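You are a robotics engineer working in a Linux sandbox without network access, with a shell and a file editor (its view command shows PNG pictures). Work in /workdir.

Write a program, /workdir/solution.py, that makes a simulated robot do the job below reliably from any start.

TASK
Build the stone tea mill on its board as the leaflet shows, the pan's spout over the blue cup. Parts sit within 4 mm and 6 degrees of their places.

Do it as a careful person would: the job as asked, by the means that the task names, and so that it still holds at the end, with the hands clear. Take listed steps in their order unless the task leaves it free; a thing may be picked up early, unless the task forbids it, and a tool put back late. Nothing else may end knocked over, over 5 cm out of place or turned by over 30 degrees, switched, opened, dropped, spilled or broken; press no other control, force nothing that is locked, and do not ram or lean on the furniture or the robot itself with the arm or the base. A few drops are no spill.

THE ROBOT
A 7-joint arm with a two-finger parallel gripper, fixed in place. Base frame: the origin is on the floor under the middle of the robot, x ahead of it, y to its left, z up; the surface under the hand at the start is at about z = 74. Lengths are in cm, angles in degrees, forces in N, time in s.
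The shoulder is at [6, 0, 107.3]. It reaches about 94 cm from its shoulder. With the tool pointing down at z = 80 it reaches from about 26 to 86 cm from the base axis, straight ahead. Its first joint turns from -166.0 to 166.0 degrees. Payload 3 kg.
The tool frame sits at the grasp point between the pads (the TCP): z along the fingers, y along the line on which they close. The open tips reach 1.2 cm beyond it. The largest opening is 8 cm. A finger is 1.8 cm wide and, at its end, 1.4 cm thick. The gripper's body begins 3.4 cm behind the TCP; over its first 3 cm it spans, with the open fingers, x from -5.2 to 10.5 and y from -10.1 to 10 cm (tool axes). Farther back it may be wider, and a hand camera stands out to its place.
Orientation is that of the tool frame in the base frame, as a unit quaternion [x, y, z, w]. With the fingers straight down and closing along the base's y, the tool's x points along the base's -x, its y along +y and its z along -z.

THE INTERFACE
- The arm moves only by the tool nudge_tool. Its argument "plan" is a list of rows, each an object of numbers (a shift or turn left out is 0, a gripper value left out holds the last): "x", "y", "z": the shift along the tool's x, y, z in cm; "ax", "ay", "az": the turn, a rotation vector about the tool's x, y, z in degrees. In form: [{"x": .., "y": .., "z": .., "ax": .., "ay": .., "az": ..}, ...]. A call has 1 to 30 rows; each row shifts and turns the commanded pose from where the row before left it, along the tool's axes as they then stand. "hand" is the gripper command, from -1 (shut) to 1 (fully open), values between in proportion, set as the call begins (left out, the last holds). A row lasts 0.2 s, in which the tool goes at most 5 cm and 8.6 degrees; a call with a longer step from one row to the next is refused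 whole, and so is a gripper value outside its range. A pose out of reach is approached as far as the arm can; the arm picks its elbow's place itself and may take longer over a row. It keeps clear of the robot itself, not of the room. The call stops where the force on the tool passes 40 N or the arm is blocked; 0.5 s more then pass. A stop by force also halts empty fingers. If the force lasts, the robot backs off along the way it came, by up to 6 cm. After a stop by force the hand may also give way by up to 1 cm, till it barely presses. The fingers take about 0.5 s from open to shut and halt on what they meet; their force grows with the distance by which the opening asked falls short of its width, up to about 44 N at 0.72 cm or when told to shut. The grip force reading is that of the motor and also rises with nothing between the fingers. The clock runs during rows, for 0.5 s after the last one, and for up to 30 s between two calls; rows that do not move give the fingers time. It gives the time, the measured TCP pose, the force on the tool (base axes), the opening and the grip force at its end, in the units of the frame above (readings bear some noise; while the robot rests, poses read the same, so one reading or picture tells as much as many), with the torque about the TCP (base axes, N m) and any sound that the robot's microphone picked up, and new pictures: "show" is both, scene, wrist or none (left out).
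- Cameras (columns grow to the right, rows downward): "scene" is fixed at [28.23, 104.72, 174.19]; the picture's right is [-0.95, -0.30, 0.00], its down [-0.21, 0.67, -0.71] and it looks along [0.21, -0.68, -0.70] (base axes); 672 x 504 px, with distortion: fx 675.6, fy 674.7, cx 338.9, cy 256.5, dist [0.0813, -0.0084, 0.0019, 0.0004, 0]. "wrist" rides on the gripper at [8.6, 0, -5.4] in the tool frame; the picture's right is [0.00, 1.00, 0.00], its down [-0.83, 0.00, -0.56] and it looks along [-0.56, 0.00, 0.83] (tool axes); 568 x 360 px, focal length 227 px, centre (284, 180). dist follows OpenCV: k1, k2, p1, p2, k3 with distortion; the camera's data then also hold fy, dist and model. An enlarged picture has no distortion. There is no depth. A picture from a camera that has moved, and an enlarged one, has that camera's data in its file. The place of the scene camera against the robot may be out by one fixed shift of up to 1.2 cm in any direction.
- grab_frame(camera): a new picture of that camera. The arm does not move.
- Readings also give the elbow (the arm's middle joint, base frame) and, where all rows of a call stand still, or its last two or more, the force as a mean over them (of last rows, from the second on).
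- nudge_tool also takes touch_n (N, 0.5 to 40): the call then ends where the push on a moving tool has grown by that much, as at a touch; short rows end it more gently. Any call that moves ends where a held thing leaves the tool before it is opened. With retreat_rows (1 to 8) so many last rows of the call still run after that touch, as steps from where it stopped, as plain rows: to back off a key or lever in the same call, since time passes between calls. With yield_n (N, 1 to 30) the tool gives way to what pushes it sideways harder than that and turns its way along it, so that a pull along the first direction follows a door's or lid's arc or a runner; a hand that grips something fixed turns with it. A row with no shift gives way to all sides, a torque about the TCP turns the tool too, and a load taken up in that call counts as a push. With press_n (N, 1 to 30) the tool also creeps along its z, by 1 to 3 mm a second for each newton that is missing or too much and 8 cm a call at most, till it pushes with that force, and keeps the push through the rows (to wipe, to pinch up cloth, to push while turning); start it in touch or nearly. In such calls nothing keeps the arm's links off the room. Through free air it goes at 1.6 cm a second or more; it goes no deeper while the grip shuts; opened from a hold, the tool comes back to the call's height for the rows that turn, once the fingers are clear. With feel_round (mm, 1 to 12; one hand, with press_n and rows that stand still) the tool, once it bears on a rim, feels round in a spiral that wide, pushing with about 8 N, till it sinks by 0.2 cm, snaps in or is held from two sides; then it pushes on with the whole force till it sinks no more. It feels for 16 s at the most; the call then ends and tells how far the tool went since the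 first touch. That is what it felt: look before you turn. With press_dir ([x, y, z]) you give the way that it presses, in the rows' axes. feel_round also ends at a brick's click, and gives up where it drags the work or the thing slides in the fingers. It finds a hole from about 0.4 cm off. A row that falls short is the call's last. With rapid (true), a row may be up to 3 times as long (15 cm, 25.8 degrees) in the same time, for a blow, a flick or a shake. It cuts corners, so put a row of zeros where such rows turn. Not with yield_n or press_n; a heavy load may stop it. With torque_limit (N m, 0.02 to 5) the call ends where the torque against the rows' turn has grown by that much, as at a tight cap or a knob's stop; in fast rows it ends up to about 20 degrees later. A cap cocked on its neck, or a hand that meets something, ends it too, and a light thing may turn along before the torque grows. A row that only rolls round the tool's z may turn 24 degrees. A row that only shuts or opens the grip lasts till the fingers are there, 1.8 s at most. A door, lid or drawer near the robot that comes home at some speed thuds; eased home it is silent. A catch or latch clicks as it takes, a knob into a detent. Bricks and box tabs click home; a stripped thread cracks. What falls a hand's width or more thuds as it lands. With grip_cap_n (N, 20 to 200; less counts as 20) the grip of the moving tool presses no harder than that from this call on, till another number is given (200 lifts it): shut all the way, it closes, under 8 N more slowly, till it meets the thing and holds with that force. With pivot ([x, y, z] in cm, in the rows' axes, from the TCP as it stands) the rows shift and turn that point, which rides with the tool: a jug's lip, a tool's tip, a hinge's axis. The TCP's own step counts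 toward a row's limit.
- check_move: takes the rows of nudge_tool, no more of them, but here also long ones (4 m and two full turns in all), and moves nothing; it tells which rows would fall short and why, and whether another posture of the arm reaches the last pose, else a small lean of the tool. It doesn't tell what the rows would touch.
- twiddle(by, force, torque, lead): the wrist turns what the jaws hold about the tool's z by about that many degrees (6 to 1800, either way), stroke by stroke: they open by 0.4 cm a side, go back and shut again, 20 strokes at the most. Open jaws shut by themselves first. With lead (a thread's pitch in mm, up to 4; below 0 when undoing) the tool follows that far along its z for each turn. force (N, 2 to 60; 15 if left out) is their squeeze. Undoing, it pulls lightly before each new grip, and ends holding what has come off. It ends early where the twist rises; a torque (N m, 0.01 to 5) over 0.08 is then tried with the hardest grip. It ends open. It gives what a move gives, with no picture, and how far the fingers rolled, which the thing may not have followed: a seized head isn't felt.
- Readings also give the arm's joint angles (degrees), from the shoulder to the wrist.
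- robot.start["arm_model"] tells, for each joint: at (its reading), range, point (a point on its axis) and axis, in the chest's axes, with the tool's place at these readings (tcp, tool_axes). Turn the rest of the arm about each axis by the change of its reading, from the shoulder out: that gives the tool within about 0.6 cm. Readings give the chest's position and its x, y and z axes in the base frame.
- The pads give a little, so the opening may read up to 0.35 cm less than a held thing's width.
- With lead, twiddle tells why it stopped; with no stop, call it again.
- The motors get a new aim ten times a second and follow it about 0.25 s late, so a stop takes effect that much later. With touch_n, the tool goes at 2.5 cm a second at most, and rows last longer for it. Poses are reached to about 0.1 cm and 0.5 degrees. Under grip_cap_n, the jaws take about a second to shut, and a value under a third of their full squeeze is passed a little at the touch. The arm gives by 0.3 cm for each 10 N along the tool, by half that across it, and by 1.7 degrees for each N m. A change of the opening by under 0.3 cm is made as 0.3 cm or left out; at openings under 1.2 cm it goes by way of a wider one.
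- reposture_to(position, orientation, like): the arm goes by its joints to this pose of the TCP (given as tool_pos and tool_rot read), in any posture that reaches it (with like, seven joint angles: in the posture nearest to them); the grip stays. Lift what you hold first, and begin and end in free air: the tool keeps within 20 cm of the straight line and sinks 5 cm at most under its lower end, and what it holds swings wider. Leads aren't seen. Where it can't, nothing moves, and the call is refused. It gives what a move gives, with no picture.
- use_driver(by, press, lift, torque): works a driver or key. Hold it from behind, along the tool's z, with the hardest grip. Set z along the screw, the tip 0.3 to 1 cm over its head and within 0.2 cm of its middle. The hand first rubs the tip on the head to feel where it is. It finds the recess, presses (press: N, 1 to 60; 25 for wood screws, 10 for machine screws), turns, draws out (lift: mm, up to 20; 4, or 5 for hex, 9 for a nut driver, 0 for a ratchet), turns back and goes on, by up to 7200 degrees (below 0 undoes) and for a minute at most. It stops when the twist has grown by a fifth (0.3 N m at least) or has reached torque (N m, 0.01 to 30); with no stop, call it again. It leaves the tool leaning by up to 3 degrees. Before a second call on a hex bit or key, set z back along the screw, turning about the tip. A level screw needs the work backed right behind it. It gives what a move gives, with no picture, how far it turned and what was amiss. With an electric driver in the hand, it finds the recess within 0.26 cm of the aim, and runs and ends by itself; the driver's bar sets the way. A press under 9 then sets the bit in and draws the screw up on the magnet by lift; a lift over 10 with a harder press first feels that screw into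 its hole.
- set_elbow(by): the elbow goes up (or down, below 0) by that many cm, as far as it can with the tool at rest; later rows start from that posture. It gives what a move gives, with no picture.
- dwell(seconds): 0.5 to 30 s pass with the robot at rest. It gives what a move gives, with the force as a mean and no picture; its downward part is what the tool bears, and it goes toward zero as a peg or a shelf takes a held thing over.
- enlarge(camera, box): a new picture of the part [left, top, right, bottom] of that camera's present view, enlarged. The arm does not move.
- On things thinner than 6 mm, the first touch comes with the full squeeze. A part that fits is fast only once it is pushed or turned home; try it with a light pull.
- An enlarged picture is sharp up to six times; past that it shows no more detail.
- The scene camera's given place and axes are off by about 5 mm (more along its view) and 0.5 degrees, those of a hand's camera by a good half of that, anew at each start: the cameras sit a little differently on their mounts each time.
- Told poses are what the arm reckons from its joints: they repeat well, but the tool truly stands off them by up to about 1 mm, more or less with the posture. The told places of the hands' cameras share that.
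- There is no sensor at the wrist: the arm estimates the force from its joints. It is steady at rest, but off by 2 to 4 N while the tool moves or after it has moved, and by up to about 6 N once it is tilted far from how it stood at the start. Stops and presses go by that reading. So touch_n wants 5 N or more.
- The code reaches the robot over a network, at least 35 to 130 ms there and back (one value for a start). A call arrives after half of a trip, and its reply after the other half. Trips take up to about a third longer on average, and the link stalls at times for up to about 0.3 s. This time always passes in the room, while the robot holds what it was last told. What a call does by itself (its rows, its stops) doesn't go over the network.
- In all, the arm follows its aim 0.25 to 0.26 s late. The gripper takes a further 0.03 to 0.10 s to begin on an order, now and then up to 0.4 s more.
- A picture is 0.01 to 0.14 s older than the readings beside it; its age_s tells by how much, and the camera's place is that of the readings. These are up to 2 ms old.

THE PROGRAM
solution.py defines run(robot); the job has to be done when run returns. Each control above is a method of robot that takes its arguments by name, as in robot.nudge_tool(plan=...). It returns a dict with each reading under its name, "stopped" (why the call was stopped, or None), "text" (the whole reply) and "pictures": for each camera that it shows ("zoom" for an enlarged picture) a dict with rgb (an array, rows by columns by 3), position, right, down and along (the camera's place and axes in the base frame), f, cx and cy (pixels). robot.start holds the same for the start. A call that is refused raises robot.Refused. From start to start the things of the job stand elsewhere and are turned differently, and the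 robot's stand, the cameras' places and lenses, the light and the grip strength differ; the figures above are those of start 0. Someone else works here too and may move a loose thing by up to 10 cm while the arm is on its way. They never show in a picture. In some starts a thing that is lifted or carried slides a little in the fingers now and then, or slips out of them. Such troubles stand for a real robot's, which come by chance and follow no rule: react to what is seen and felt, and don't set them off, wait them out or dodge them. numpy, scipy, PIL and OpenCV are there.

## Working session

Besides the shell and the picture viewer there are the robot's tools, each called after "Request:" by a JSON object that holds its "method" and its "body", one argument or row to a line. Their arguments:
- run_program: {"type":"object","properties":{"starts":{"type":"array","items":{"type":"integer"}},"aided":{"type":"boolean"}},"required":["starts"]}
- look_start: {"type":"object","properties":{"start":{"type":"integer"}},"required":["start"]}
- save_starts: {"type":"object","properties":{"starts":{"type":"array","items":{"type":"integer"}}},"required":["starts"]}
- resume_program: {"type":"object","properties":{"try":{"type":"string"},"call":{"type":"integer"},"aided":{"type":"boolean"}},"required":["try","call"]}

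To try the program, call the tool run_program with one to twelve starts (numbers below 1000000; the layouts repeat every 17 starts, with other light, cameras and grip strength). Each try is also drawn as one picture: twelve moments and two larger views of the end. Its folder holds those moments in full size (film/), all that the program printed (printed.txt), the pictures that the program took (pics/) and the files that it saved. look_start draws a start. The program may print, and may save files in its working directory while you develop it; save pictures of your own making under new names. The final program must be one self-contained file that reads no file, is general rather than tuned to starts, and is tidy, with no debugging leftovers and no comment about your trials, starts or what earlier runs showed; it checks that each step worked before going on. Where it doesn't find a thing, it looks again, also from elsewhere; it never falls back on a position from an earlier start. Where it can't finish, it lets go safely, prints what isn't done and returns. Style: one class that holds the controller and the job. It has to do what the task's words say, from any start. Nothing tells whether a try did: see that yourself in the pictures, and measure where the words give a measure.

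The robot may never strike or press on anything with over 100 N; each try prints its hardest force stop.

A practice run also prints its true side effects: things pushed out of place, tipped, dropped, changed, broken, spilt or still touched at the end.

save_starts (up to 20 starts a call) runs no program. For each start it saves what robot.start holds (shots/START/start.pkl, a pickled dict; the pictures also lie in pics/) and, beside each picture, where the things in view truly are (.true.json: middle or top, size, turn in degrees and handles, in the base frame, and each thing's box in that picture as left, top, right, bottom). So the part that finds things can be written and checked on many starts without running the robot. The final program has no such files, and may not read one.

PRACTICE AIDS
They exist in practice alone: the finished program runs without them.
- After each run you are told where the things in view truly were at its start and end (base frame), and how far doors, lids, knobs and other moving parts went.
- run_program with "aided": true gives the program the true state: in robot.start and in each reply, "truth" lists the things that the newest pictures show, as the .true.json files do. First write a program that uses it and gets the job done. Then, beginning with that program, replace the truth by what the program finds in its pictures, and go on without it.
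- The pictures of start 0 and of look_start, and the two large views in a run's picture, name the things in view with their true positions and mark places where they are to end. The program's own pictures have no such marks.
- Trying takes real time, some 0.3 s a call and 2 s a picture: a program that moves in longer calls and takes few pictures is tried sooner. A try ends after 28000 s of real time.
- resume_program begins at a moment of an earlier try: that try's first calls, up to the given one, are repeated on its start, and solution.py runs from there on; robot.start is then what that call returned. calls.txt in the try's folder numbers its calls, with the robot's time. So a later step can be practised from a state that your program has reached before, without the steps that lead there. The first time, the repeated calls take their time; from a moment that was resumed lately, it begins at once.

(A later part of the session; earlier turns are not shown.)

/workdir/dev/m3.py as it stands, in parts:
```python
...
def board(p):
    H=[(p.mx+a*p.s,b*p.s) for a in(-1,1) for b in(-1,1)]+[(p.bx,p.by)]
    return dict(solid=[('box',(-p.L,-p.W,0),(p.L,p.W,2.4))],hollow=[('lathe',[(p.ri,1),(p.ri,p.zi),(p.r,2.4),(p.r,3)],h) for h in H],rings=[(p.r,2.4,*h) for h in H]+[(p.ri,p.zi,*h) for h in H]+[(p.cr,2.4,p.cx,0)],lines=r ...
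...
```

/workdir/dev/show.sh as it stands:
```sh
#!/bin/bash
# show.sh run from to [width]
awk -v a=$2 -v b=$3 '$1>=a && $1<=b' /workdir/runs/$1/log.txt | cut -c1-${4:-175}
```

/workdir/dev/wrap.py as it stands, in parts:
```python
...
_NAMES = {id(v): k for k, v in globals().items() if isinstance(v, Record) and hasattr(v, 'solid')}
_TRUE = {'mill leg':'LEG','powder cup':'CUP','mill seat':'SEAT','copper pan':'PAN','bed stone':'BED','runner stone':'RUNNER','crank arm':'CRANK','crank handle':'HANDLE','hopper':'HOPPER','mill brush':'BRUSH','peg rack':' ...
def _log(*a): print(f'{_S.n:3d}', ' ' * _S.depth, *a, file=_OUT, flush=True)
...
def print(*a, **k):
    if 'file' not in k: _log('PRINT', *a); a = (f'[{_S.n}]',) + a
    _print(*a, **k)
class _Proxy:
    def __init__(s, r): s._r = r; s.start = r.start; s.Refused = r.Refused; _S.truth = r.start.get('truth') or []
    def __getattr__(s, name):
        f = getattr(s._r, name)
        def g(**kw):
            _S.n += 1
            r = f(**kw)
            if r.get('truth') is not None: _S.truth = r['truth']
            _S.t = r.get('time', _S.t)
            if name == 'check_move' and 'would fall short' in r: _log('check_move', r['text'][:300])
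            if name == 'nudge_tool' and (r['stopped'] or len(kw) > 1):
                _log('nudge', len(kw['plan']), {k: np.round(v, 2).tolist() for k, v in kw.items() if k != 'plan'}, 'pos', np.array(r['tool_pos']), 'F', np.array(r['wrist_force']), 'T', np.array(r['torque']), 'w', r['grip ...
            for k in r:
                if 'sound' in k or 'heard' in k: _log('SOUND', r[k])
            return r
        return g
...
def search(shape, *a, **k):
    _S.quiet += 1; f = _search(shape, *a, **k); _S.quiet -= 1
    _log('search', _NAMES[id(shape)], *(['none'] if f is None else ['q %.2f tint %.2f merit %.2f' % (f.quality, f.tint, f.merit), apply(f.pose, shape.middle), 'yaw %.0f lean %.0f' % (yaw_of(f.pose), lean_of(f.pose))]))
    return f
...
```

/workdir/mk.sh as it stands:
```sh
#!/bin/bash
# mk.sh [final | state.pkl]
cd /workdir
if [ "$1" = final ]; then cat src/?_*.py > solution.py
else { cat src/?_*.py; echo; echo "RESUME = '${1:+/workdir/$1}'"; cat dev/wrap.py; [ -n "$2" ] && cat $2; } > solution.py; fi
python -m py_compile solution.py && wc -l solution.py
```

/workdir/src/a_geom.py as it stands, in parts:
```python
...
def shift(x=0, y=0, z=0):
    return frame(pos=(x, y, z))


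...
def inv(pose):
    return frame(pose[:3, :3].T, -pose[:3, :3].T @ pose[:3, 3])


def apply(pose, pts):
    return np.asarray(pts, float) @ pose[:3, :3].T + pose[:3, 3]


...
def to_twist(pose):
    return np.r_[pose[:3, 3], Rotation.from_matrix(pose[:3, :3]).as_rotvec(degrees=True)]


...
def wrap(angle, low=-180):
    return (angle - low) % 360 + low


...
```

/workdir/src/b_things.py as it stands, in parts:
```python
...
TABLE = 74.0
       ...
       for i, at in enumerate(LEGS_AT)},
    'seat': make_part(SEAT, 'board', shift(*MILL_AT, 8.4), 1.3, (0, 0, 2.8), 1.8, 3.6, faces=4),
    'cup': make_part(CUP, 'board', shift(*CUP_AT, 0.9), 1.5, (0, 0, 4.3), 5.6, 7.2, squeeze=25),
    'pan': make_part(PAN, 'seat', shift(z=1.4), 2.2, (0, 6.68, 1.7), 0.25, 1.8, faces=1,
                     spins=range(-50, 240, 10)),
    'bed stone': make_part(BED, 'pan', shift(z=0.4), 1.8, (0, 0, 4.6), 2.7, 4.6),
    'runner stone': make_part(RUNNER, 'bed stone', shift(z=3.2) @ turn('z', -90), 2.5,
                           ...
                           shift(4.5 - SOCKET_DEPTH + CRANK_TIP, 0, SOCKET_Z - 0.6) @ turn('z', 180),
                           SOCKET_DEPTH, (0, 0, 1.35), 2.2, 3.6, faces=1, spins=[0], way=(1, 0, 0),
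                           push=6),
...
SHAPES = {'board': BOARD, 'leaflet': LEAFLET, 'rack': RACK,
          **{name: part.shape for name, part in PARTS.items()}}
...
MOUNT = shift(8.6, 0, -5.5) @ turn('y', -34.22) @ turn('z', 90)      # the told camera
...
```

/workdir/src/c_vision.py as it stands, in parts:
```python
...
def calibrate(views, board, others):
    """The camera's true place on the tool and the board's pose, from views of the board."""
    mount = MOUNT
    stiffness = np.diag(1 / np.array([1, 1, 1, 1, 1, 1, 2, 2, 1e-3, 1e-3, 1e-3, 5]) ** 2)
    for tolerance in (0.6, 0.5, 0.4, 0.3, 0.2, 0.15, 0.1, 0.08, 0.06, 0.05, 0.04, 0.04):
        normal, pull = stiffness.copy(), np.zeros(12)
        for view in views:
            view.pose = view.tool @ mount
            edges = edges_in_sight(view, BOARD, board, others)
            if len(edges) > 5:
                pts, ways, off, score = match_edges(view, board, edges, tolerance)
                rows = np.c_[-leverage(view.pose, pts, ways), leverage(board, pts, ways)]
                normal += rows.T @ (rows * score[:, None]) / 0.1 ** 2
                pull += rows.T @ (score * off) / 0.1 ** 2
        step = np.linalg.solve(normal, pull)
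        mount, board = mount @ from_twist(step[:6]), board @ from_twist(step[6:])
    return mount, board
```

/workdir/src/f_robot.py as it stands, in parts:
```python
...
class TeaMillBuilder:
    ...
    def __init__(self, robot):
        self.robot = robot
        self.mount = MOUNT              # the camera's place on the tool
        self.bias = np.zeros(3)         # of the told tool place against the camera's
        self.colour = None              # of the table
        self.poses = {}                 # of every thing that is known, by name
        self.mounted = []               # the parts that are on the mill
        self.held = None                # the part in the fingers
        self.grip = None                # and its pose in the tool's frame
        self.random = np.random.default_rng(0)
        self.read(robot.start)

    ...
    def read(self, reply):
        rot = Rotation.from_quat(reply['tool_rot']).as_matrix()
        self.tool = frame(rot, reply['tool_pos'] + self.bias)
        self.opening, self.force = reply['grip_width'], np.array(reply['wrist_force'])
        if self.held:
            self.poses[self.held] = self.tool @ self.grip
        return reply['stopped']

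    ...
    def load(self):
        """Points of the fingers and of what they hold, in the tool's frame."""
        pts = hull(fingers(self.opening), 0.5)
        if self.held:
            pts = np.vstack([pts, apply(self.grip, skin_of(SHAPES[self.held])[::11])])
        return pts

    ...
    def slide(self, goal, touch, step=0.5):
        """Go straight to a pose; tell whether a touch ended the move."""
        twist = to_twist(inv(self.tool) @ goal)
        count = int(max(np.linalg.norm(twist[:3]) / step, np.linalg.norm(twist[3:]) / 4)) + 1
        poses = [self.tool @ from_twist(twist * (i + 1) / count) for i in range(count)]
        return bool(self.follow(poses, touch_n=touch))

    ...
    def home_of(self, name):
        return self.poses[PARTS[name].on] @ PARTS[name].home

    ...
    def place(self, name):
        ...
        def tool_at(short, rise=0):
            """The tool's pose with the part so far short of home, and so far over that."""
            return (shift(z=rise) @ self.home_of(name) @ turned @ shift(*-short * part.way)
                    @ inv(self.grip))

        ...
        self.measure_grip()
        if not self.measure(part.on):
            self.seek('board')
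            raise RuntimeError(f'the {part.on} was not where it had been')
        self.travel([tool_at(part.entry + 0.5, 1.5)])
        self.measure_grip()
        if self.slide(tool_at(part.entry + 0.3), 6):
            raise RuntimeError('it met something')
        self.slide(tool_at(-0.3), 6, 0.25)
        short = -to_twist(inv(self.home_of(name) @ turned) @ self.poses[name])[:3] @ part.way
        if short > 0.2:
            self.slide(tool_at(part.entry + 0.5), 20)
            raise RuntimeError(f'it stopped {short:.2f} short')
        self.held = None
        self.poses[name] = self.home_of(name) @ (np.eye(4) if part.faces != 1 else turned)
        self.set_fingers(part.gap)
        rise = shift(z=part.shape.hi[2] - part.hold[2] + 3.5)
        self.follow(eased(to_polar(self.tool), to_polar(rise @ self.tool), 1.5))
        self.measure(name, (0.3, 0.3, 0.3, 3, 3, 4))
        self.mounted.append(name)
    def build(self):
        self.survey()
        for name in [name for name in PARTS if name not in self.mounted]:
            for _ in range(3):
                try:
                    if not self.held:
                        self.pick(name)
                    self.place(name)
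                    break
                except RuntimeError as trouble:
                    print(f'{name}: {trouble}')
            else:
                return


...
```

```bash
cd /workdir && python - <<'E'
p='src/b_things.py'; s=open(p).read()
s=s.replace("1.3, (0, 0, 2.8), 1.8, 3.6","1.3, (0, 0, 3.0), 1.8, 3.6").replace("(0, 6.68, 1.7)","(0, 6.68, 2.05)").replace("(0, 0, 4.6), 2.7","(0, 0, 4.75), 2.7").replace("(0, 0, 1.35), 2.2","(0, 0, 1.5), 2.2")
open(p,'w').write(s)
p='src/c_vision.py'; s=open(p).read()
s=s.replace("    mount = MOUNT\n    stiff","    mount, board = MOUNT, shift(z=TABLE - board[2, 3]) @ board\n    stiff")
s=s.replace("for tolerance in (0.6, 0.5,","for tolerance in (0.8, 0.7, 0.6, 0.5,")
open(p,'w').write(s)
p='src/f_robot.py'; s=open(p).read()
s=s.replace("""        self.slide(tool_at(-0.3), 6, 0.25)
        short = -to_twist(inv(self.home_of(name) @ turned) @ self.poses[name])[:3] @ part.way
        if short > 0.2:
""","""        for _ in range(3):
            self.slide(tool_at(-0.3), 6, 0.25)
            short = -to_twist(inv(self.home_of(name) @ turned) @ self.poses[name])[:3] @ part.way
            if short < 0.25:
                break
        else:
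""")
open(p,'w').write(s)
p='dev/wrap.py'; s=open(p).read()
s=s.replace("if r.get('truth') is not None: _S.truth = r['truth']","if r.get('truth'): _S.truth = r['truth']; _watch(r['truth'])")
s=s.replace("class _Proxy:","""_SEEN = {}
def _watch(truth):
    for t in truth:
        if t['name'] not in _TRUE: continue
        c = np.array(t['centre']); old = _SEEN.setdefault(t['name'], [])
        held = _S.b and _S.b.held and _NAMES[id(SHAPES[_S.b.held])] == _TRUE[t['name']] and np.linalg.norm(c - _S.b.tool[:3, 3]) < 9
        if held or any(np.linalg.norm(c - o) < 0.6 for o in old): continue
        known = [apply(p, SHAPES[n].middle) for n, p in (_S.b.poses.items() if _S.b else []) if _NAMES[id(SHAPES[n])] == _TRUE[t['name']]]
        if known and min(np.linalg.norm(c - k) for k in known) > 1.2: _log('TRUTH-MOVED', t['name'], c, 'tilt', t['tilt'], 'believed', *known)
        old.append(c)
class _Proxy:""")
open(p,'w').write(s)
E
./mk.sh
```

```text
1126 solution.py
```

Request:
{"method": "run_program", "body": {
  "starts": [9,10,11,12,13,14,15,16,1,3,5,8],
  "aided": true
}}

```text
start 9: the simulator could not run this start; take another

start 10: the simulator could not run this start; take another

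start 11: the program ran to its end; ended at 423 s after 300 calls; force stops 0; side effects: none; picture: runs/016_start11/film.png
truly, at the start (base frame, cm): mill leg middle [50.4, -31.4, 78.3], turned -180.0 degrees; mill leg middle [56.9, -34.0, 78.3], turned -151.0 degrees; mill leg middle [38.6, -4.3, 78.3], turned -127.0 degrees; mill leg middle [16.7, -28.0, 78.3], turned -142.0 degrees; powder cup middle [78.1, -9.4, 76.5], turned 42.0 degrees; mill seat middle [57.0, 2.1, 75.8], turned -76.0 degrees; copper pan middle [65.5, -18.2, 75.1], turned -136.0 degrees; bed stone middle [70.2, 18.6, 76.9], turned -10.0 degrees; runner stone middle [34.8, -34.7, 76.1], turned -142.0 degrees; crank arm middle [36.6, -55.5, 74.6], turned 46.0 degrees; crank handle middle [16.9, -35.5, 77.6], turned -142.0 degrees; hopper middle [21.9, -43.2, 75.8], turned -136.0 degrees; mill brush middle [13.8, -37.9, 79.7], turned -142.0 degrees; mill board middle [43.7, -16.4, 75.2], turned -135.0 degrees
truly, at the end (base frame, cm): mill leg middle [47.8, -18.0, 79.4], turned -141.0 degrees; mill leg middle [42.2, -12.3, 79.4], turned -84.0 degrees; powder cup middle [40.2, -19.9, 77.4], turned 54.0 degrees; mill seat middle [47.8, -12.3, 84.2], turned -45.0 degrees; copper pan middle [46.9, -13.4, 84.9], turned -134.0 degrees; bed stone middle [47.9, -12.3, 87.0], turned -37.0 degrees; runner stone middle [47.9, -12.3, 89.5], turned 136.0 degrees; crank arm middle [36.6, -55.5, 74.6], turned 46.0 degrees; crank handle middle [16.9, -35.5, 77.6], turned -142.0 degrees; hopper middle [21.9, -43.2, 75.8], turned -136.0 degrees; mill brush middle [13.8, -37.9, 79.7], turned -142.0 degrees; mill board middle [43.7, -16.4, 75.2], turned -135.0 degrees; peg rack middle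 [21.7, -31.8, 75.0], turned -142.0 degrees; leaflet middle [64.3, -48.8, 87.3], turned -132.0 degrees
[298] crank arm: out of reach
[299] crank arm: out of reach
[300] crank arm: out of reach

start 12: the simulator could not run this start; take another

start 13: the simulator could not run this start; take another

start 14: the program ran to its end; ended at 471 s after 314 calls; force stops 0; side effects: none; picture: runs/016_start14/film.png
truly, at the start (base frame, cm): mill leg middle [55.4, 31.8, 78.3], turned 152.0 degrees; mill leg middle [29.4, 24.5, 78.3], turned 155.0 degrees; mill leg middle [25.9, 54.0, 78.3], turned 7.0 degrees; mill leg middle [14.4, 30.1, 78.3], turned -172.0 degrees; powder cup middle [0.0, 51.9, 76.5], turned -119.0 degrees; mill seat middle [-9.4, 60.5, 75.8], turned 139.0 degrees; copper pan middle [12.7, 66.7, 75.1], turned 77.0 degrees; bed stone middle [-17.1, 76.7, 76.9], turned -50.0 degrees; runner stone middle [39.1, 29.6, 76.1], turned 77.0 degrees; crank arm middle [46.4, 42.9, 74.6], turned 150.0 degrees; crank handle middle [23.7, 21.9, 76.8], turned -83.0 degrees; hopper middle [52.0, 24.0, 75.8], turned -123.0 degrees; mill brush middle [44.8, 4.1, 79.7], turned -55.0 degrees; mill board middle [20.0, 40.1, 75.2], turned -45.0 degrees; leaflet middle [50.8, 61.4, 87.3], turned -44.0 degrees; peg rack middle [39.1, 12.3, 75.0], turned -55.0 degrees
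truly, at the end (base frame, cm): mill leg middle [21.5, 44.3, 79.4], turned -164.0 degrees; mill leg middle [10.2, 44.3, 79.4], turned -85.0 degrees; mill leg middle [15.8, 38.6, 79.4], turned -100.0 degrees; powder cup middle [23.4, 36.6, 77.4], turned -120.0 degrees; mill seat middle [15.9, 44.3, 84.2], turned 135.0 degrees; copper pan middle [17.0, 43.3, 84.9], turned -45.0 degrees; bed stone middle [15.9, 44.4, 87.0], turned -88.0 degrees; runner stone middle [15.9, 44.5, 89.5], turned -134.0 degrees; crank arm middle [46.4, 42.9, 74.6], turned 150.0 degrees; crank handle middle [23.7, 21.9, 76.8], turned -83.0 degrees; hopper middle [52.0, 24.0, 75.8], turned -123.0 degrees; mill brush middle [44.8, 4.1, 79.7], turned -55.0 degrees; mill board middle [19.9, 40.2, 75.2], turned -45.0 degrees; leaflet middle [50.8, 61.4, 87.3], turned -44.0 degrees
[312] crank arm: out of reach
[313] crank arm: out of reach
[314] crank arm: out of reach

start 15: the program ran to its end; ended at 566 s after 385 calls; force stops 0; side effects: none; picture: runs/016_start15/film.png
truly, at the start (base frame, cm): mill leg middle [38.0, 62.0, 78.3], turned 38.0 degrees; mill leg middle [29.8, 59.7, 78.3], turned 139.0 degrees; mill leg middle [27.6, 38.4, 78.3], turned -161.0 degrees; mill leg middle [49.4, 43.2, 78.3], turned 57.0 degrees; powder cup middle [6.2, 42.7, 76.5], turned 11.0 degrees; mill seat middle [1.8, 66.1, 75.8], turned -44.0 degrees; copper pan middle [10.1, 82.6, 75.1], turned 117.0 degrees; bed stone middle [-14.7, 78.0, 76.9], turned 142.0 degrees; runner stone middle [36.7, 41.9, 76.1], turned -143.0 degrees; crank arm middle [24.7, 64.1, 74.6], turned 60.0 degrees; crank handle middle [20.0, 31.1, 76.8], turned 93.0 degrees; hopper middle [42.1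, 33.1, 75.8], turned 48.0 degrees; mill brush middle [41.2, 15.9, 79.7], turned -47.0 degrees; mill board middle [16.5, 50.7, 75.2], turned -45.0 degrees; peg rack middle [34.3, 23.2, 75.0], turned -47.0 degrees
truly, at the end (base frame, cm): mill leg middle [6.8, 55.0, 79.4], turned 142.0 degrees; mill leg middle [12.4, 49.3, 79.4], turned 169.0 degrees; mill leg middle [12.4, 60.6, 79.4], turned -131.0 degrees; mill leg middle [18.1, 54.9, 79.4], turned 72.0 degrees; powder cup middle [20.1, 47.2, 77.4], turned 50.0 degrees; mill seat middle [12.4, 54.9, 84.2], turned -135.0 degrees; copper pan middle [13.4, 53.9, 84.9], turned -45.0 degrees; bed stone middle [12.4, 55.0, 87.0], turned 133.0 degrees; runner stone middle [12.4, 55.1, 89.5], turned -135.0 degrees; crank arm middle [8.4, 51.1, 89.3], turned -136.0 degrees; crank handle middle [7.0, 49.7, 91.4], turned 147.0 degrees; hopper middle [12.4, 55.1, 92.2], turned 92.0 degrees; mill brush middle [26.4, 46.7, 80.0], turned 29.0 degrees; mill board middle [16.5, 50.8, 75.2], turned -45.0 degrees; peg rack middle [34.3, 23.2, 75.0], turned -47.0 degrees; leaflet middle [40.1, 81.8, 87.3], turned -45.0 degrees

start 16: the program ran to its end; ended at 296 s after 189 calls; force stops 0; side effects: none; picture: runs/016_start16/film.png
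truly, at the start (base frame, cm): mill leg middle [67.2, -1.5, 78.3], turned -130.0 degrees; mill leg middle [52.6, -2.8, 78.3], turned 94.0 degrees; mill leg middle [52.4, -18.8, 78.3], turned -152.0 degrees; mill leg middle [63.6, 5.4, 78.3], turned -178.0 degrees; powder cup middle [68.6, 55.9, 76.5], turned 89.0 degrees; mill seat middle [48.4, 40.4, 75.8], turned -85.0 degrees; copper pan middle [66.2, 40.4, 75.1], turned 45.0 degrees; bed stone middle [55.0, 65.4, 76.9], turned 64.0 degrees; runner stone middle [62.8, -17.9, 76.1], turned -89.0 degrees; crank arm middle [40.6, 10.5, 74.6], turned -102.0 degrees; crank handle middle [70.2, 7.0, 76.8], turned -167.0 degrees; hopper middle [72.6, -14.0, 75.8], turned 165.0 degrees; mill brush middle [46.0, -24.0, 79.7], turned -90.0 degrees; peg rack middle [46.0, -14.0, 75.0], turned -90.0 degrees
truly, at the end (base frame, cm): mill leg middle [48.5, 16.1, 79.4], turned -72.0 degrees; mill leg middle [56.4, 16.1, 79.4], turned 124.0 degrees; mill leg middle [56.4, 24.1, 79.4], turned -14.0 degrees; mill leg middle [48.8, 23.9, 79.5], turned -40.0 degrees; powder cup middle [68.6, 55.9, 76.5], turned 89.0 degrees; mill seat middle [42.8, 28.0, 77.3], turned -39.0 degrees; copper pan middle [66.2, 40.4, 75.1], turned 45.0 degrees; bed stone middle [55.0, 65.4, 76.9], turned 64.0 degrees; crank arm middle [40.6, 10.5, 74.6], turned -102.0 degrees; crank handle middle [70.2, 7.0, 76.8], turned -167.0 degrees; hopper middle [72.6, -14.0, 75.8], turned 165.0 degrees; mill board middle [52.5, 14.3, 75.2], turned -90.0 degrees; peg rack middle [46.0, -14.0, 75.0], turned -90.0 degrees; leaflet middle [90.0, 9.6, 87.3], turned -94.0 degrees
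[183] seat: the arm did not arrive (stopped in row 14: the held thing left the tool; the commanded pose is now the measured one)
[186] seat: it is not in the fingers as it was
[189] seat: it is not in the fingers as it was

start 1: the program did not end by itself; ended at 46 s after 66 calls; force stops 0; side effects: none; picture: runs/016_start1/film.png
truly, at the start (base frame, cm): mill leg middle [29.6, 28.0, 78.3], turned -163.0 degrees; mill leg middle [66.5, 45.3, 78.3], turned 150.0 degrees; mill leg middle [64.9, 34.6, 78.3], turned 25.0 degrees; mill leg middle [51.8, 38.4, 78.3], turned -41.0 degrees; powder cup middle [11.6, 50.7, 76.5], turned -7.0 degrees; mill seat middle [4.8, 62.0, 75.8], turned -132.0 degrees; copper pan middle [22.5, 68.2, 75.1], turned -125.0 degrees; bed stone middle [-7.8, 73.8, 76.9], turned 135.0 degrees; runner stone middle [47.5, 46.6, 76.1], turned -73.0 degrees; crank arm middle [60.7, 42.4, 74.6], turned -47.0 degrees; crank handle middle [45.4, 31.5, 76.8], turned -121.0 degrees; hopper middle [50.8, 22.4, 75.8], turned -74.0 degrees; mill brush middle [51.2, 11.0, 79.7], turned -42.0 degrees; peg rack middle [43.8, 17.7, 75.0], turned -42.0 degrees
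truly, at the end (base frame, cm): mill leg middle [29.6, 28.0, 78.3], turned -163.0 degrees; mill leg middle [66.5, 45.3, 78.3], turned 150.0 degrees; mill leg middle [64.9, 34.6, 78.3], turned 25.0 degrees; mill leg middle [51.8, 38.4, 78.3], turned -41.0 degrees; powder cup middle [11.6, 50.7, 76.5], turned -7.0 degrees; mill seat middle [4.8, 62.0, 75.8], turned -132.0 degrees; copper pan middle [22.5, 68.2, 75.1], turned -125.0 degrees; bed stone middle [-7.8, 73.8, 76.9], turned 135.0 degrees; runner stone middle [47.5, 46.6, 76.1], turned -73.0 degrees; crank arm middle [60.7, 42.4, 74.6], turned -47.0 degrees; crank handle middle [45.4, 31.5, 76.8], turned -121.0 degrees; hopper middle [50.8, 22.4, 75.8], turned -74.0 degrees

start 3: the program ran to its end; ended at 518 s after 370 calls; force stops 0; side effects: mill grip is still touched; picture: runs/016_start3/film.png
truly, at the start (base frame, cm): mill leg middle [31.1, 21.9, 78.3], turned -165.0 degrees; mill leg middle [33.9, 17.7, 78.3], turned -22.0 degrees; mill leg middle [53.7, 32.7, 78.3], turned 24.0 degrees; mill leg middle [20.9, 30.1, 78.3], turned -132.0 degrees; powder cup middle [5.8, 72.0, 76.5], turned 67.0 degrees; mill seat middle [6.9, 53.5, 75.8], turned 128.0 degrees; copper pan middle [22.6, 62.8, 75.1], turned 153.0 degrees; bed stone middle [-7.4, 64.7, 76.9], turned 63.0 degrees; runner stone middle [47.6, 24.4, 76.1], turned -132.0 degrees; crank arm middle [62.2, 39.5, 74.6], turned -17.0 degrees; crank handle middle [44.4, 6.6, 76.8], turned -86.0 degrees; hopper middle [61.3, 20.8, 75.8], turned 39.0 degrees; mill brush middle [52.6, 7.0, 79.7], turned -43.0 degrees; peg rack middle [45.2, 13.7, 75.0], turned -43.0 degrees
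truly, at the end (base frame, cm): mill leg middle [26.5, 46.3, 79.4], turned 3.0 degrees; mill leg middle [20.9, 40.6, 79.4], turned 139.0 degrees; mill leg middle [26.5, 35.0, 79.4], turned -141.0 degrees; powder cup middle [34.1, 33.0, 77.4], turned 46.0 degrees; mill seat middle [26.6, 40.7, 84.2], turned 135.0 degrees; copper pan middle [27.7, 39.7, 84.9], turned -44.0 degrees; bed stone middle [26.6, 40.6, 87.0], turned 6.0 degrees; runner stone middle [26.7, 40.7, 89.5], turned -134.0 degrees; crank arm middle [61.7, 39.6, 74.6], turned -16.0 degrees; crank handle middle [28.3, 37.0, 96.7], turned -144.0 degrees; hopper middle [61.3, 20.8, 75.8], turned 39.0 degrees; mill brush middle [52.6, 7.0, 79.7], turned -43.0 degrees; mill board middle [30.6, 36.6, 75.2], turned -45.0 degrees; peg rack middle [45.2, 13.7, 75.0], turned -43.0 degrees; leaflet middle [50.2, 67.2, 87.3], turned -45.0 degrees
[304] crank arm: the arm did not arrive (stopped in row 4: the held thing left the tool; the commanded pose is now the measured one)
[342] crank handle: the crank arm was not where it had been
[356] crank handle: the crank arm was not where it had been
[370] crank handle: the crank arm was not where it had been

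start 5: the program ran to its end; ended at 610 s after 397 calls; force stops 0; side effects: none; picture: runs/016_start5/film.png
truly, at the start (base frame, cm): mill leg middle [49.0, 26.8, 78.3], turned 64.0 degrees; mill leg middle [32.9, 55.7, 78.3], turned -136.0 degrees; mill leg middle [54.5, 33.3, 78.3], turned 10.0 degrees; mill leg middle [42.3, 7.7, 78.3], turned 108.0 degrees; powder cup middle [1.8, 82.9, 76.5], turned -173.0 degrees; mill seat middle [5.2, 52.8, 75.8], turned -36.0 degrees; copper pan middle [18.2, 68.0, 75.1], turned 110.0 degrees; bed stone middle [-2.7, 63.2, 76.9], turned 51.0 degrees; runner stone middle [67.2, 32.6, 76.1], turned -74.0 degrees; crank arm middle [50.4, 42.0, 74.6], turned 80.0 degrees; crank handle middle [34.6, 15.7, 76.8], turned -45.0 degrees; hopper middle [57.1, 22.5, 75.8], turned 100.0 degrees; mill brush middle [52.9, 6.9, 79.7], turned -45.0 degrees; peg rack middle [45.8, 13.9, 75.0], turned -45.0 degrees; mill board middle [27.0, 40.1, 75.2], turned -45.0 degrees
truly, at the end (base frame, cm): mill leg middle [17.2, 44.2, 79.4], turned -176.0 degrees; mill leg middle [22.9, 38.6, 79.4], turned -139.0 degrees; mill leg middle [28.6, 44.2, 79.4], turned 11.0 degrees; mill leg middle [22.9, 49.9, 79.4], turned -94.0 degrees; powder cup middle [30.6, 36.6, 77.4], turned 173.0 degrees; mill seat middle [22.9, 44.2, 84.2], turned 46.0 degrees; copper pan middle [23.9, 43.1, 84.9], turned -44.0 degrees; bed stone middle [23.0, 44.3, 87.0], turned 29.0 degrees; runner stone middle [23.1, 44.3, 89.5], turned -134.0 degrees; crank arm middle [19.2, 40.2, 89.3], turned -133.0 degrees; crank handle middle [17.8, 38.7, 91.4], turned -33.0 degrees; hopper middle [23.2, 44.3, 92.2], turned 135.0 degrees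; mill brush middle [36.9, 36.1, 80.0], turned 31.0 degrees; mill board middle [27.0, 40.1, 75.2], turned -45.0 degrees; peg rack middle [45.8, 13.9, 75.0], turned -45.0 degrees; leaflet middle [53.5, 68.9, 87.3], turned -41.0 degrees

start 8: the program ran to its end; ended at 597 s after 401 calls; force stops 0; side effects: none; picture: runs/016_start8/film.png
truly, at the start (base frame, cm): mill leg middle [41.0, 56.4, 78.3], turned 166.0 degrees; mill leg middle [58.6, 36.1, 78.3], turned -74.0 degrees; mill leg middle [16.5, 43.0, 78.3], turned 67.0 degrees; mill leg middle [68.6, 41.0, 78.3], turned -43.0 degrees; powder cup middle [6.4, 82.7, 76.5], turned 171.0 degrees; mill seat middle [11.3, 55.2, 75.8], turned -43.0 degrees; copper pan middle [23.4, 69.7, 75.1], turned 75.0 degrees; bed stone middle [1.4, 66.4, 76.9], turned 64.0 degrees; runner stone middle [48.1, 34.5, 76.1], turned 47.0 degrees; crank arm middle [60.3, 44.2, 74.6], turned -88.0 degrees; crank handle middle [49.1, 47.1, 76.8], turned -111.0 degrees; hopper middle [57.7, 22.7, 75.8], turned 153.0 degrees; mill brush middle [58.5, 9.7, 79.7], turned -48.0 degrees; mill board middle [30.6, 43.7, 75.2], turned -45.0 degrees; leaflet middle [54.4, 73.7, 87.3], turned -38.0 degrees
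truly, at the end (base frame, cm): mill leg middle [26.5, 42.1, 79.4], turned 167.0 degrees; mill leg middle [26.5, 53.4, 79.4], turned -40.0 degrees; mill leg middle [32.2, 47.8, 79.4], turned 49.0 degrees; mill leg middle [20.9, 47.8, 79.4], turned 72.0 degrees; powder cup middle [34.1, 40.2, 77.4], turned 176.0 degrees; mill seat middle [26.5, 47.8, 84.2], turned -45.0 degrees; copper pan middle [27.7, 46.7, 84.9], turned -45.0 degrees; bed stone middle [26.6, 47.8, 87.0], turned 42.0 degrees; runner stone middle [26.7, 47.9, 89.5], turned -136.0 degrees; crank arm middle [22.6, 44.0, 89.3], turned -136.0 degrees; crank handle middle [21.1, 42.5, 91.4], turned -112.0 degrees; hopper middle [26.7, 47.9, 92.2], turned -163.0 degrees; mill brush middle [40.5, 39.6, 80.0], turned 28.0 degrees; mill board middle [30.6, 43.7, 75.2], turned -45.0 degrees; peg rack middle [51.8, 17.2, 75.0], turned -48.0 degrees; leaflet middle [54.4, 73.7, 87.3], turned -38.0 degrees
```

```bash
cd /workdir; tail -n 3 runs/016_start1/log.txt runs/016_start1/printed.txt | cut -c1-200; ls runs | grep 016; for s in 9 10 12 13; do tail -n 1 runs/016_start$s/log.txt; done; grep -h "TRUTH-MOVED" runs/016_*/log.txt | cut -c1-200 | head -30; grep -h real runs/016_*/log.txt; dmesg 2>/dev/null | tail -3; python - <<'E'
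import re,glob,numpy as np
for f in sorted(glob.glob('/workdir/runs/016_*/log.txt')):
    E=[]
    for l in open(f):
        m=re.search(r'fit (\w+) q ([\d.]+).*vs truth \[(.*?)\]',l)
        if m and float(m[2])>.4: E.append([float(x) for x in m[3].split()])
    if E: E=np.array(E); print(f[14:],len(E),np.median(E,0).round(2),(1.48*np.median(abs(E-np.median(E,0)),0)).round(2))
E
```

```text
==> runs/016_start1/log.txt <==
  0  survey t=0 polar [  7.  49. 104.  -7.   0.  -0.]
 65   search BOARD q 0.60 tint 0.80 merit 0.54 [30.94 44.14 74.95] yaw -45 lean 0
 65   search LEAFLET q 0.79 tint 0.31 merit 0.44 [55.01 72.33 87.27] yaw -41 lean 0

==> runs/016_start1/printed.txt <==
016_start1
016_start10
016_start11
016_start12
016_start13
016_start14
016_start15
016_start16
016_start3
016_start5
016_start8
016_start9
 65   search LEAFLET q 0.62 tint 0.35 merit 0.36 [79.99 16.59 87.32] yaw -94 lean 0
 75   search CUP q 0.58 tint 0.79 merit 0.52 [12.26 78.35 76.54] yaw 12 lean 0
 71   search BRUSH q 0.62 tint 0.62 merit 0.49 [40.84  7.73 79.86] yaw 0 lean 0
 65   search LEAFLET q 0.64 tint 0.30 merit 0.35 [52.31 59.93 86.69] yaw -46 lean 0
 88   TRUTH-MOVED mill leg [ 47.9 -18.1  82.7] tilt 0 believed [38.65 -4.31 81.27] [ 56.97 -33.99  78.31] [ 16.81 -28.05  78.53] [ 50.4  -31.38  78.35]
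111   TRUTH-MOVED mill leg [ 48.3 -18.4  89.8] tilt 0 believed [ 47.71 -18.04  79.42] [ 56.86 -34.03  81.16] [ 16.81 -28.05  78.53] [ 50.4  -31.38  78.35]
115   TRUTH-MOVED mill leg [ 53.4 -12.4  82.7] tilt 1 believed [ 47.74 -18.06  79.4 ] [ 48.3  -18.37  89.74] [ 16.81 -28.05  78.53] [ 50.4  -31.38  78.35]
134   TRUTH-MOVED mill leg [ 42.1 -12.4  82.7] tilt 0 believed [ 47.74 -18.06  79.4 ] [ 53.32 -12.37  79.42] [ 16.79 -28.04  81.33] [ 50.4  -31.38  78.35]
157   TRUTH-MOVED mill leg [ 53.2 -12.2  89.6] tilt 0 believed [ 47.76 -18.02  79.43] [ 53.34 -12.34  79.45] [ 42.14 -12.31  79.47] [ 50.36 -31.37  81.29]
161   TRUTH-MOVED mill leg [47.8 -6.6 82.7] tilt 0 believed [ 47.8  -18.02  79.4 ] [ 53.37 -12.31  79.42] [ 42.16 -12.33  79.44] [ 53.28 -12.25  89.62]
180   TRUTH-MOVED mill seat [ 40.3 -10.3  87.5] tilt 0 believed [57.03  2.03 78.79]
203   TRUTH-MOVED powder cup [ 40.2 -20.1  81.3] tilt 0 believed [78.12 -9.39 79.72]
227   TRUTH-MOVED copper pan [ 43.6 -24.9  89.1] tilt 0 believed [ 65.68 -18.33  78.03]
250   TRUTH-MOVED bed stone [ 47.8 -12.3  90.8] tilt 0 believed [70.09 18.53 79.85]
287   TRUTH-MOVED runner stone [ 55.  -11.1  94. ] tilt 0 believed [ 34.57 -34.76  79.17]
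 88   TRUTH-MOVED mill leg [21.6 44.3 82.8] tilt 0 believed [55.37 31.66 81.28] [14.39 30.01 78.31] [25.99 53.91 78.35] [29.43 24.42 78.29]
111   TRUTH-MOVED mill leg [20.9 43.9 89.7] tilt 0 believed [21.62 44.06 79.43] [14.37 29.97 81.19] [25.99 53.91 78.35] [29.43 24.42 78.29]
115   TRUTH-MOVED mill leg [15.8 49.8 82.7] tilt 1 believed [21.58 44.14 79.36] [20.94 43.77 89.57] [25.99 53.91 78.35] [29.43 24.42 78.29]
135   TRUTH-MOVED mill leg [15.9 38.6 89. ] tilt 0 believed [21.58 44.14 79.36] [15.94 49.76 79.39] [26.02 53.92 81.2 ] [29.43 24.42 78.29]
159   TRUTH-MOVED mill leg [16.6 49.  89.8] tilt 0 believed [21.56 44.08 79.4 ] [15.99 49.76 79.43] [15.8  38.41 79.44] [29.33 24.35 81.27]
164   TRUTH-MOVED mill leg [10.1 44.2 82.8] tilt 0 believed [21.49 44.23 79.39] [15.86 49.85 79.41] [15.8  38.5  79.42] [16.27 49.22 89.7 ]
183   TRUTH-MOVED mill seat [16.4 39.4 87.4] tilt 1 believed [-9.49 60.36 78.89]
206   TRUTH-MOVED powder cup [23.5 36.6 80.8] tilt 1 believed [ 0.02 51.76 79.55]
229   TRUTH-MOVED copper pan [ 4.8 39.7 89.1] tilt 0 believed [12.56 66.56 77.94]
253   TRUTH-MOVED bed stone [15.6 44.9 90.8] tilt 1 believed [-17.08  76.59  79.92]
300   TRUTH-MOVED runner stone [17. 39. 94.] tilt 1 believed [38.92 29.41 79.21]
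301   TRUTH-MOVED runner stone [10.4 39.6 94.1] tilt 1 believed [16.99 38.8  93.96]
 88   TRUTH-MOVED mill leg [18.  54.7 82.7] tilt 1 believed [49.35 43.3  81.33] [27.57 38.5  78.31] [29.82 59.8  78.29] [38.03 62.09 78.3 ]
111   TRUTH-MOVED mill leg [18.4 55.4 89.7] tilt 0 believed [18.   54.94 79.41] [27.46 38.61 81.35] [29.82 59.8  78.29] [38.03 62.09 78.3 ]
115   TRUTH-MOVED mill leg [12.4 60.5 82.8] tilt 1 believed [18.02 54.96 79.38] [18.35 55.55 89.62] [29.82 59.8  78.29] [38.03 62.09 78.3 ]
134   TRUTH-MOVED mill leg [12.4 49.1 82.7] tilt 0 believed [18.02 54.96 79.38] [12.41 60.63 79.39] [29.82 59.83 81.18] [38.03 62.09 78.3 ]
157   TRUTH-MOVED mill leg [12.3 60.4 89.6] tilt 0 believed [18.06 54.99 79.41] [12.47 60.68 79.41] [12.44 49.36 79.41] [37.99 62.1  81.26]
161   TRUTH-MOVED mill leg [ 6.7 54.9 82.7] tilt 1 believed [17.97 55.   79.36] [12.35 60.65 79.37] [12.38 49.33 79.37] [12.23 60.43 89.54]
180   TRUTH-MOVED mill seat [12.4 54.9 87.6] tilt 0 believed [ 1.76 66.1  78.76]
300  real 1176 s mount [ 0.12 -0.33  0.13 -0.15  0.19 -0.17]
314  real 1196 s mount [-0.2  -0.78  0.32 -0.36  0.04  0.34]
385  real 1354 s mount [ 0.12  0.08  0.51 -0.18 -0.07 -0.18]
189  real 1037 s mount [ 0.12  0.06 -0.38 -0.11 -0.1  -0.2 ]
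370  real 1263 s mount [ 0.21  0.09 -0.76 -0.24 -0.01 -0.22]
397  real 1381 s mount [-0.25  0.03 -0.7  -0.19  0.12 -0.24]
401  real 1350 s mount [-0.32 -0.15 -0.24 -0.16 -0.27 -0.07]
016_start11/log.txt 76 [ 0.   -0.02  0.02] [0.04 0.07 0.04]
016_start14/log.txt 78 [ 0.   -0.12 -0.  ] [0.06 0.04 0.07]
016_start15/log.txt 106 [-0.02  0.09 -0.02] [0.04 0.04 0.04]
016_start16/log.txt 36 [-0.11 -0.01 -0.  ] [0.04 0.04 0.02]
016_start3/log.txt 87 [0.03 0.   0.02] [0.04 0.04 0.04]
016_start5/log.txt 108 [-0.09  0.   -0.03] [0.06 0.04 0.06]
016_start8/log.txt 109 [-0.07 -0.07 -0.01] [0.04 0.04 0.04]
```

```bash
cd /workdir && S=dev/show.sh; echo S3; $S 016_start3 298 316; echo S16; $S 016_start16 178 184; grep -n "sound\|thud" runs/016_start16/calls.txt | head -3; tail -5 runs/016_start16/calls.txt | cut -c1-200
```

```text
S3
298   fit CRANK q 0.70 n 100 moved [-0.08  0.02  0.    0.    0.    0.01] | vs truth [-0.06  0.02 -0.01] yaw 0.4 tilt 0
299   nudge 1 {'hand': -1.0, 'grip_cap_n': 200} pos [63.98 38.98 75.54] F [ 0.6 -0.1  0.8] T [ 0.09 -0.03  0.2 ] w 2.18 22.4 
300   fit CRANK q 0.70 n 99 moved [-0.02 -0.   -0.02 -0.04  0.11 -0.02] | vs truth [-0.06  0.02 -0.01] yaw -0.6 tilt 0
302   fit CRANK q 0.60 n 99 moved [ 0.09 -0.01 -0.08 -0.2   0.3  -0.17] | vs truth [ 0.07 -0.03  0.04] yaw -0.4 tilt 0
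302  place crank arm t=432 polar [ 34.  70.  79. 130.   0. -10.]
304   nudge 30 {} pos [64.06 38.99 83.57] F [ 0.7 -0.5 -0.2] T [0.21 0.   0.05] w 0.0 17.4 stopped in row 4: the held thing left the tool; the commanded pose is now the measur
304  PRINT crank arm: the arm did not arrive (stopped in row 4: the held thing left the tool; the commanded pose is now the measured one)
304  place crank arm t=434 polar [ 34.  70.  84. 130.  -0. -10.]
308   fit CRANK q 0.51 n 25 moved [ 0.26  0.    0.25 -0.05  1.23  0.04] | vs truth [-31.1   -3.52  18.94] yaw -117.3 tilt 0
309   fit RUNNER q 0.56 n 211 moved [-0.04  0.    0.   -0.    0.   -0.22] | vs truth [-0.03 -0.04  0.12] yaw 0.3 tilt 0
312   fit CRANK q 0.20 n 38 moved [ 0.06 -0.    0.06  0.06 -0.9  -0.05] | vs truth [-40.73  -4.88  16.46] yaw -117.9 tilt 0
313   nudge 4 {'touch_n': 6} pos [19.9  33.66 90.77] F [-0.1  0.2  0.2] T [-0.06 -0.21  0.22] w 0.0 17.2 
314   nudge 12 {'touch_n': 6} pos [21.94 35.77 90.74] F [ 0.8 -0.6 -1.8] T [ 0.01 -0.13 -0.08] w 0.0 17.2 
315   nudge 1 {'hand': -0.1, 'grip_cap_n': 200} pos [21.94 35.76 90.75] F [ 0.8 -0.6 -1.9] T [ 0.   -0.12 -0.09] w 3.59 0.1 
S16
178   nudge 1 {'hand': -1.0, 'grip_cap_n': 200} pos [48.23 40.42 77.06] F [-1.4  0.3  1.2] T [ 0.13 -0.19 -0.07] w 1.74 40.2 
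179   fit SEAT q 0.64 n 362 moved [ 0.06  0.13 -0.02 -0.2   0.   -0.34] | vs truth [-0.08 -0.05 -0.  ] yaw 89.8 tilt 0
181   fit SEAT q 0.63 n 362 moved [-0.    0.    0.    0.02  0.01  0.02] | vs truth [-0.08 -0.05 -0.01] yaw 89.8 tilt 0
181  place seat t=286 polar [44. 58. 80. 41.  1. -0.]
183   TRUTH-MOVED mill seat [43.7 27.  79.3] tilt 46 believed [48.12 40.35 78.79]
183   nudge 19 {} pos [47.75 23.4  88.72] F [-1.   0.9  0.4] T [-0.04  0.03 -0.2 ] w 0.0 31.3 stopped in row 14: the held thing left the tool; the commanded pose is now the me
183  PRINT seat: the arm did not arrive (stopped in row 14: the held thing left the tool; the commanded pose is now the measured one)
183  place seat t=290 polar [29. 48. 89. 53.  0. -0.]
184   TRUTH-MOVED mill seat [42.8 28.  77.3] tilt 16 believed [47.65 23.33 87.45]
185 292.6 s nudge_tool
186 293.2 s enlarge
187 293.8 s check_move
188 295.4 s nudge_tool
189 295.7 s enlarge
```

```bash
cd /workdir && grep -c seek runs/01[456]_*/log.txt | tr '\n' ' '; ls runs/016_start16/film | tr '\n' ' '; python - <<'E'
import glob,pickle,numpy as np
for r in sorted(glob.glob('runs/009_*')+glob.glob('runs/010_*')):
    D=pickle.load(open(f'{r}/data.pkl','rb')); T={}
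    for tr in [D['truth']]+[d['truth'] or [] for d in D['data']]:
        for t in tr:
            L=T.setdefault(t['name'],[])
            if not any(np.linalg.norm(np.array(t['centre'])-c)<1 for c in L): L.append(np.array(t['centre']))
    print(r,[(k,v) for k,v in T.items() if len(v)>(4 if k=='mill leg' else 1) and k.split()[0] in 'mill powder copper bed runner crank hopper peg leaflet'.split()])
E
```

```text
runs/014_start0/log.txt:0 runs/015_start1/log.txt:0 runs/015_start2/log.txt:1 runs/015_start3/log.txt:0 runs/015_start4/log.txt:0 runs/015_start5/log.txt:0 runs/015_start6/log.txt:0 runs/015_start7/log.txt:0 runs/015_start8/log.txt:1 runs/016_start1/log.txt:0 runs/016_start10/log.txt:0 runs/016_start11/log.txt:0 runs/016_start12/log.txt:0 runs/016_start13/log.txt:0 runs/016_start14/log.txt:0 runs/016_start15/log.txt:0 runs/016_start16/log.txt:0 runs/016_start3/log.txt:3 runs/016_start5/log.txt:0 runs/016_start8/log.txt:0 runs/016_start9/log.txt:0 00_0s.png 01_13s.png 02_34s.png 03_52s.png 04_69s.png 05_138s.png 06_153s.png 07_184s.png 08_207s.png 09_232s.png 10_274s.png 11_296s.png runs/009_start0 []
runs/009_start1 []
runs/010_start11 []
runs/010_start12 []
runs/010_start14 []
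runs/010_start16 []
runs/010_start2 []
runs/010_start3 []
runs/010_start4 []
runs/010_start6 []
runs/010_start7 []
runs/010_start9 []
```

View /workdir/runs/016_start16/film.png

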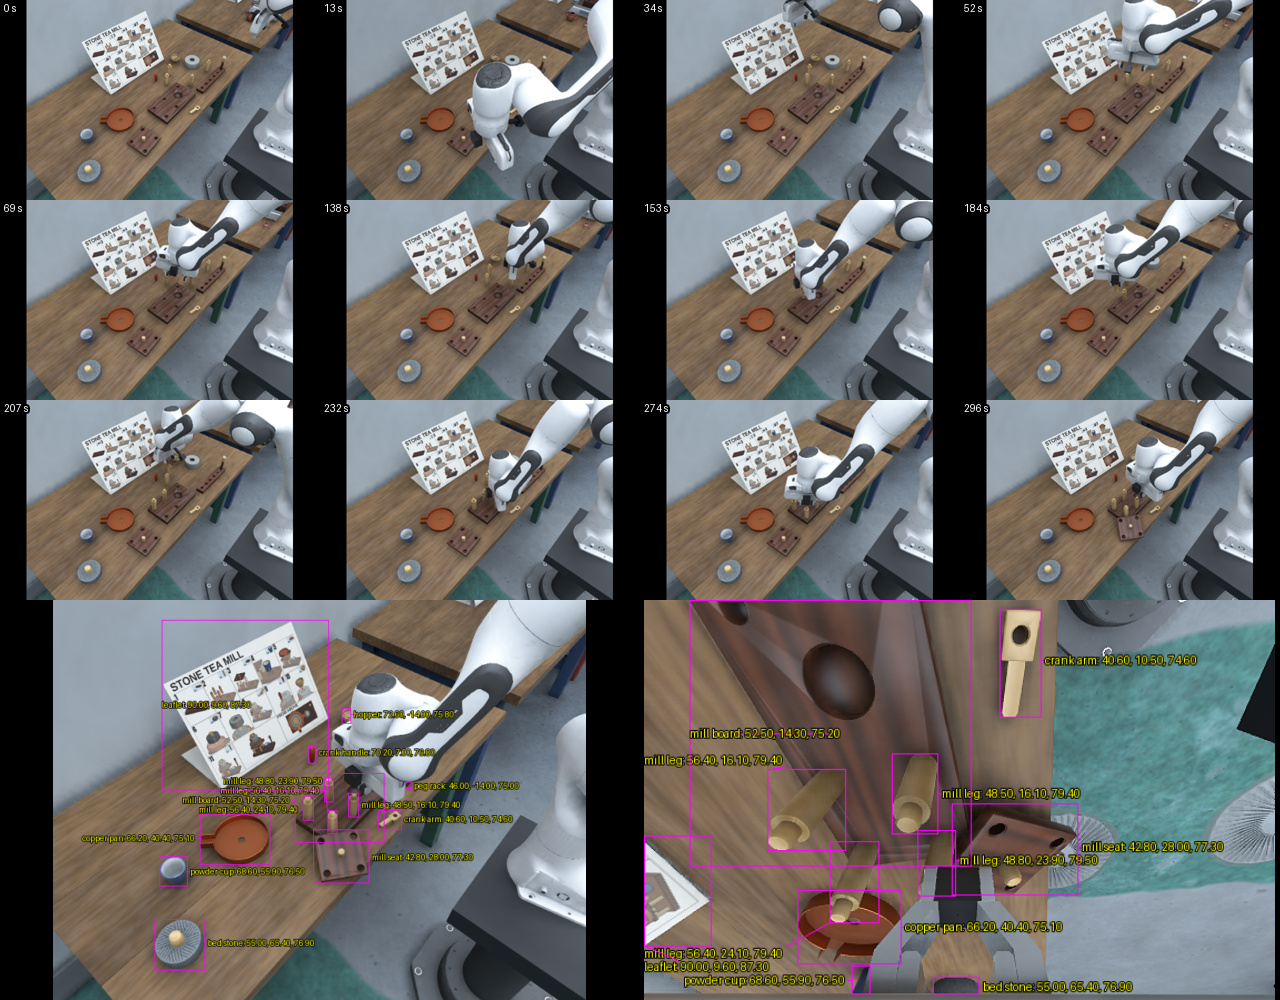

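```bash
cd /workdir && grep -B4 -A8 " seek" runs/015_start2/log.txt runs/015_start8/log.txt | cut -c6-170; ls runs/015_start2 | grep -v state; head -c 600 runs/015_start2/printed.txt
```

```text
015_start2/log.txt-191   fit SEAT q 0.50 n 503 moved [ 0.   -0.02 -0.03 -0.08 -0.14  0.37] | vs truth [ 0.07 -0.01  0.31] yaw 0.1 tilt 0
015_start2/log.txt-191  pick cup t=225 polar [75. 55. 90. 54.  0. -1.]
015_start2/log.txt-192   nudge 1 {'hand': 0.8, 'grip_cap_n': 200} pos [19.96 52.86 89.8 ] F [-1.4  1.2 -0.5] T [-0.24 -0.13  0.07] w 7.22 0.0 
015_start2/log.txt-195   fit CUP q 0.05 n 276 moved [-0.24 -0.2   0.01  0.    0.   -0.  ] | vs truth [-0.94  5.37  0.36] tilt 0
015_start2/log.txt:195   seek cup t=233 polar [111.  72.  83.  37.  -0. -20.]
015_start2/log.txt-205    search CUP q 0.87 tint 0.73 merit 0.75 [-18.97  61.26  76.87] yaw -0 lean 0
015_start2/log.txt-208   fit CUP q 0.74 n 273 moved [ 0.01 -0.04 -0.05  0.    0.    0.01] | vs truth [ 0.04 -0.08  0.32] tilt 0
015_start2/log.txt-209   nudge 4 {'touch_n': 8} pos [-19.05  61.37  81.28] F [-0.3  1.5  1.6] T [-0.23 -0.06  0.1 ] w 7.22 0.0 
015_start2/log.txt-210   nudge 6 {'touch_n': 8} pos [-18.98  61.26  78.67] F [-0.3  2.1  1.4] T [-0.29 -0.09  0.1 ] w 7.22 0.1 
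015_start2/log.txt-211   fit CUP q 0.52 n 273 moved [-0.02  0.02  0.09  0.    0.    0.  ] | vs truth [ 0.02 -0.06  0.41] tilt 0
015_start2/log.txt-212   nudge 1 {'hand': -1.0, 'grip_cap_n': 25} pos [-18.97  61.26  78.68] F [-0.5  2.1  1.2] T [-0.28 -0.11  0.1 ] w 5.47 22.1 
015_start2/log.txt-213   fit CUP q 0.55 n 269 moved [ 0.05 -0.01 -0.03 -0.09 -0.28  0.05] | vs truth [ 0.06 -0.07  0.44] tilt 0
015_start2/log.txt-215   fit CUP q 0.56 n 271 moved [-0.02 -0.    0.02 -0.04 -0.19  0.02] | vs truth [ 0.05 -0.07  0.39] tilt 0

015_start8/log.txt-272   nudge 1 {'hand': 0.07, 'grip_cap_n': 200} pos [26.67 47.7  93.38] F [ 1.2  0.7 -0.6] T [-0.09  0.12 -0.05] w 4.3 0.0 
015_start8/log.txt-272   find_socket t=322 polar [67. 52. 93. 33.  1. -1.]
015_start8/log.txt-275    fit RUNNER q 0.70 n 202 moved [-0.02 -0.   -0.01 -0.    0.    0.  ] | vs truth [-0.07 -0.06 -0.17] yaw -49.8 tilt 0
015_start8/log.txt-279    fit RUNNER q 0.07 n 204 moved [-0.29  0.53 -0.    0.   -0.    0.  ] | vs truth [-3.36  5.37 -0.17] yaw -49.8 tilt 0
015_start8/log.txt:279    seek runner stone t=332 polar [ 45.  54.  85. -86.  -0.  -0.]
015_start8/log.txt-289     search RUNNER q 0.65 tint 0.69 merit 0.54 [51.1  29.32 75.99] yaw -8 lean 0
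015_start8/log.txt-289    find_socket t=342 polar [ 42.  54.  98. -73.  -0.   0.]
015_start8/log.txt-292     fit RUNNER q 0.69 n 199 moved [-0.01  0.01 -0.03 -0.    0.   -0.  ] | vs truth [-0.1  -0.07 -0.15] yaw -55.8 tilt 0
015_start8/log.txt-296     fit RUNNER q 0.69 n 201 moved [ 0.03 -0.01 -0.01  0.    0.    0.  ] | vs truth [-0.07 -0.08 -0.15] yaw -55.8 tilt 0
015_start8/log.txt-301     fit RUNNER q 0.64 n 220 moved [-0.02  0.03 -0.   -0.   -0.    1.  ] | vs truth [-0.09 -0.06 -0.16] yaw -54.8 tilt 0
015_start8/log.txt-305     fit RUNNER q 0.61 n 221 moved [ 0.    0.   -0.02  0.   -0.   -0.03] | vs truth [-0.09 -0.05 -0.17] yaw -54.8 tilt 0
015_start8/log.txt-307     fit RUNNER q 0.65 n 221 moved [-0.01 -0.   -0.01  0.   -0.    0.24] | vs truth [-0.1  -0.05 -0.18] yaw -0.6 tilt 0
015_start8/log.txt-311   fit RUNNER q 0.67 n 199 moved [ 0.03 -0.04  0.02  0.    0.   -0.02] | vs truth [-0.07 -0.09 -0.16] yaw -0.6 tilt 0
calls.txt
events.pkl
film
film.png
log.txt
pics
printed.txt
solution.py
[272] bed stone: it stopped 0.29 short
```

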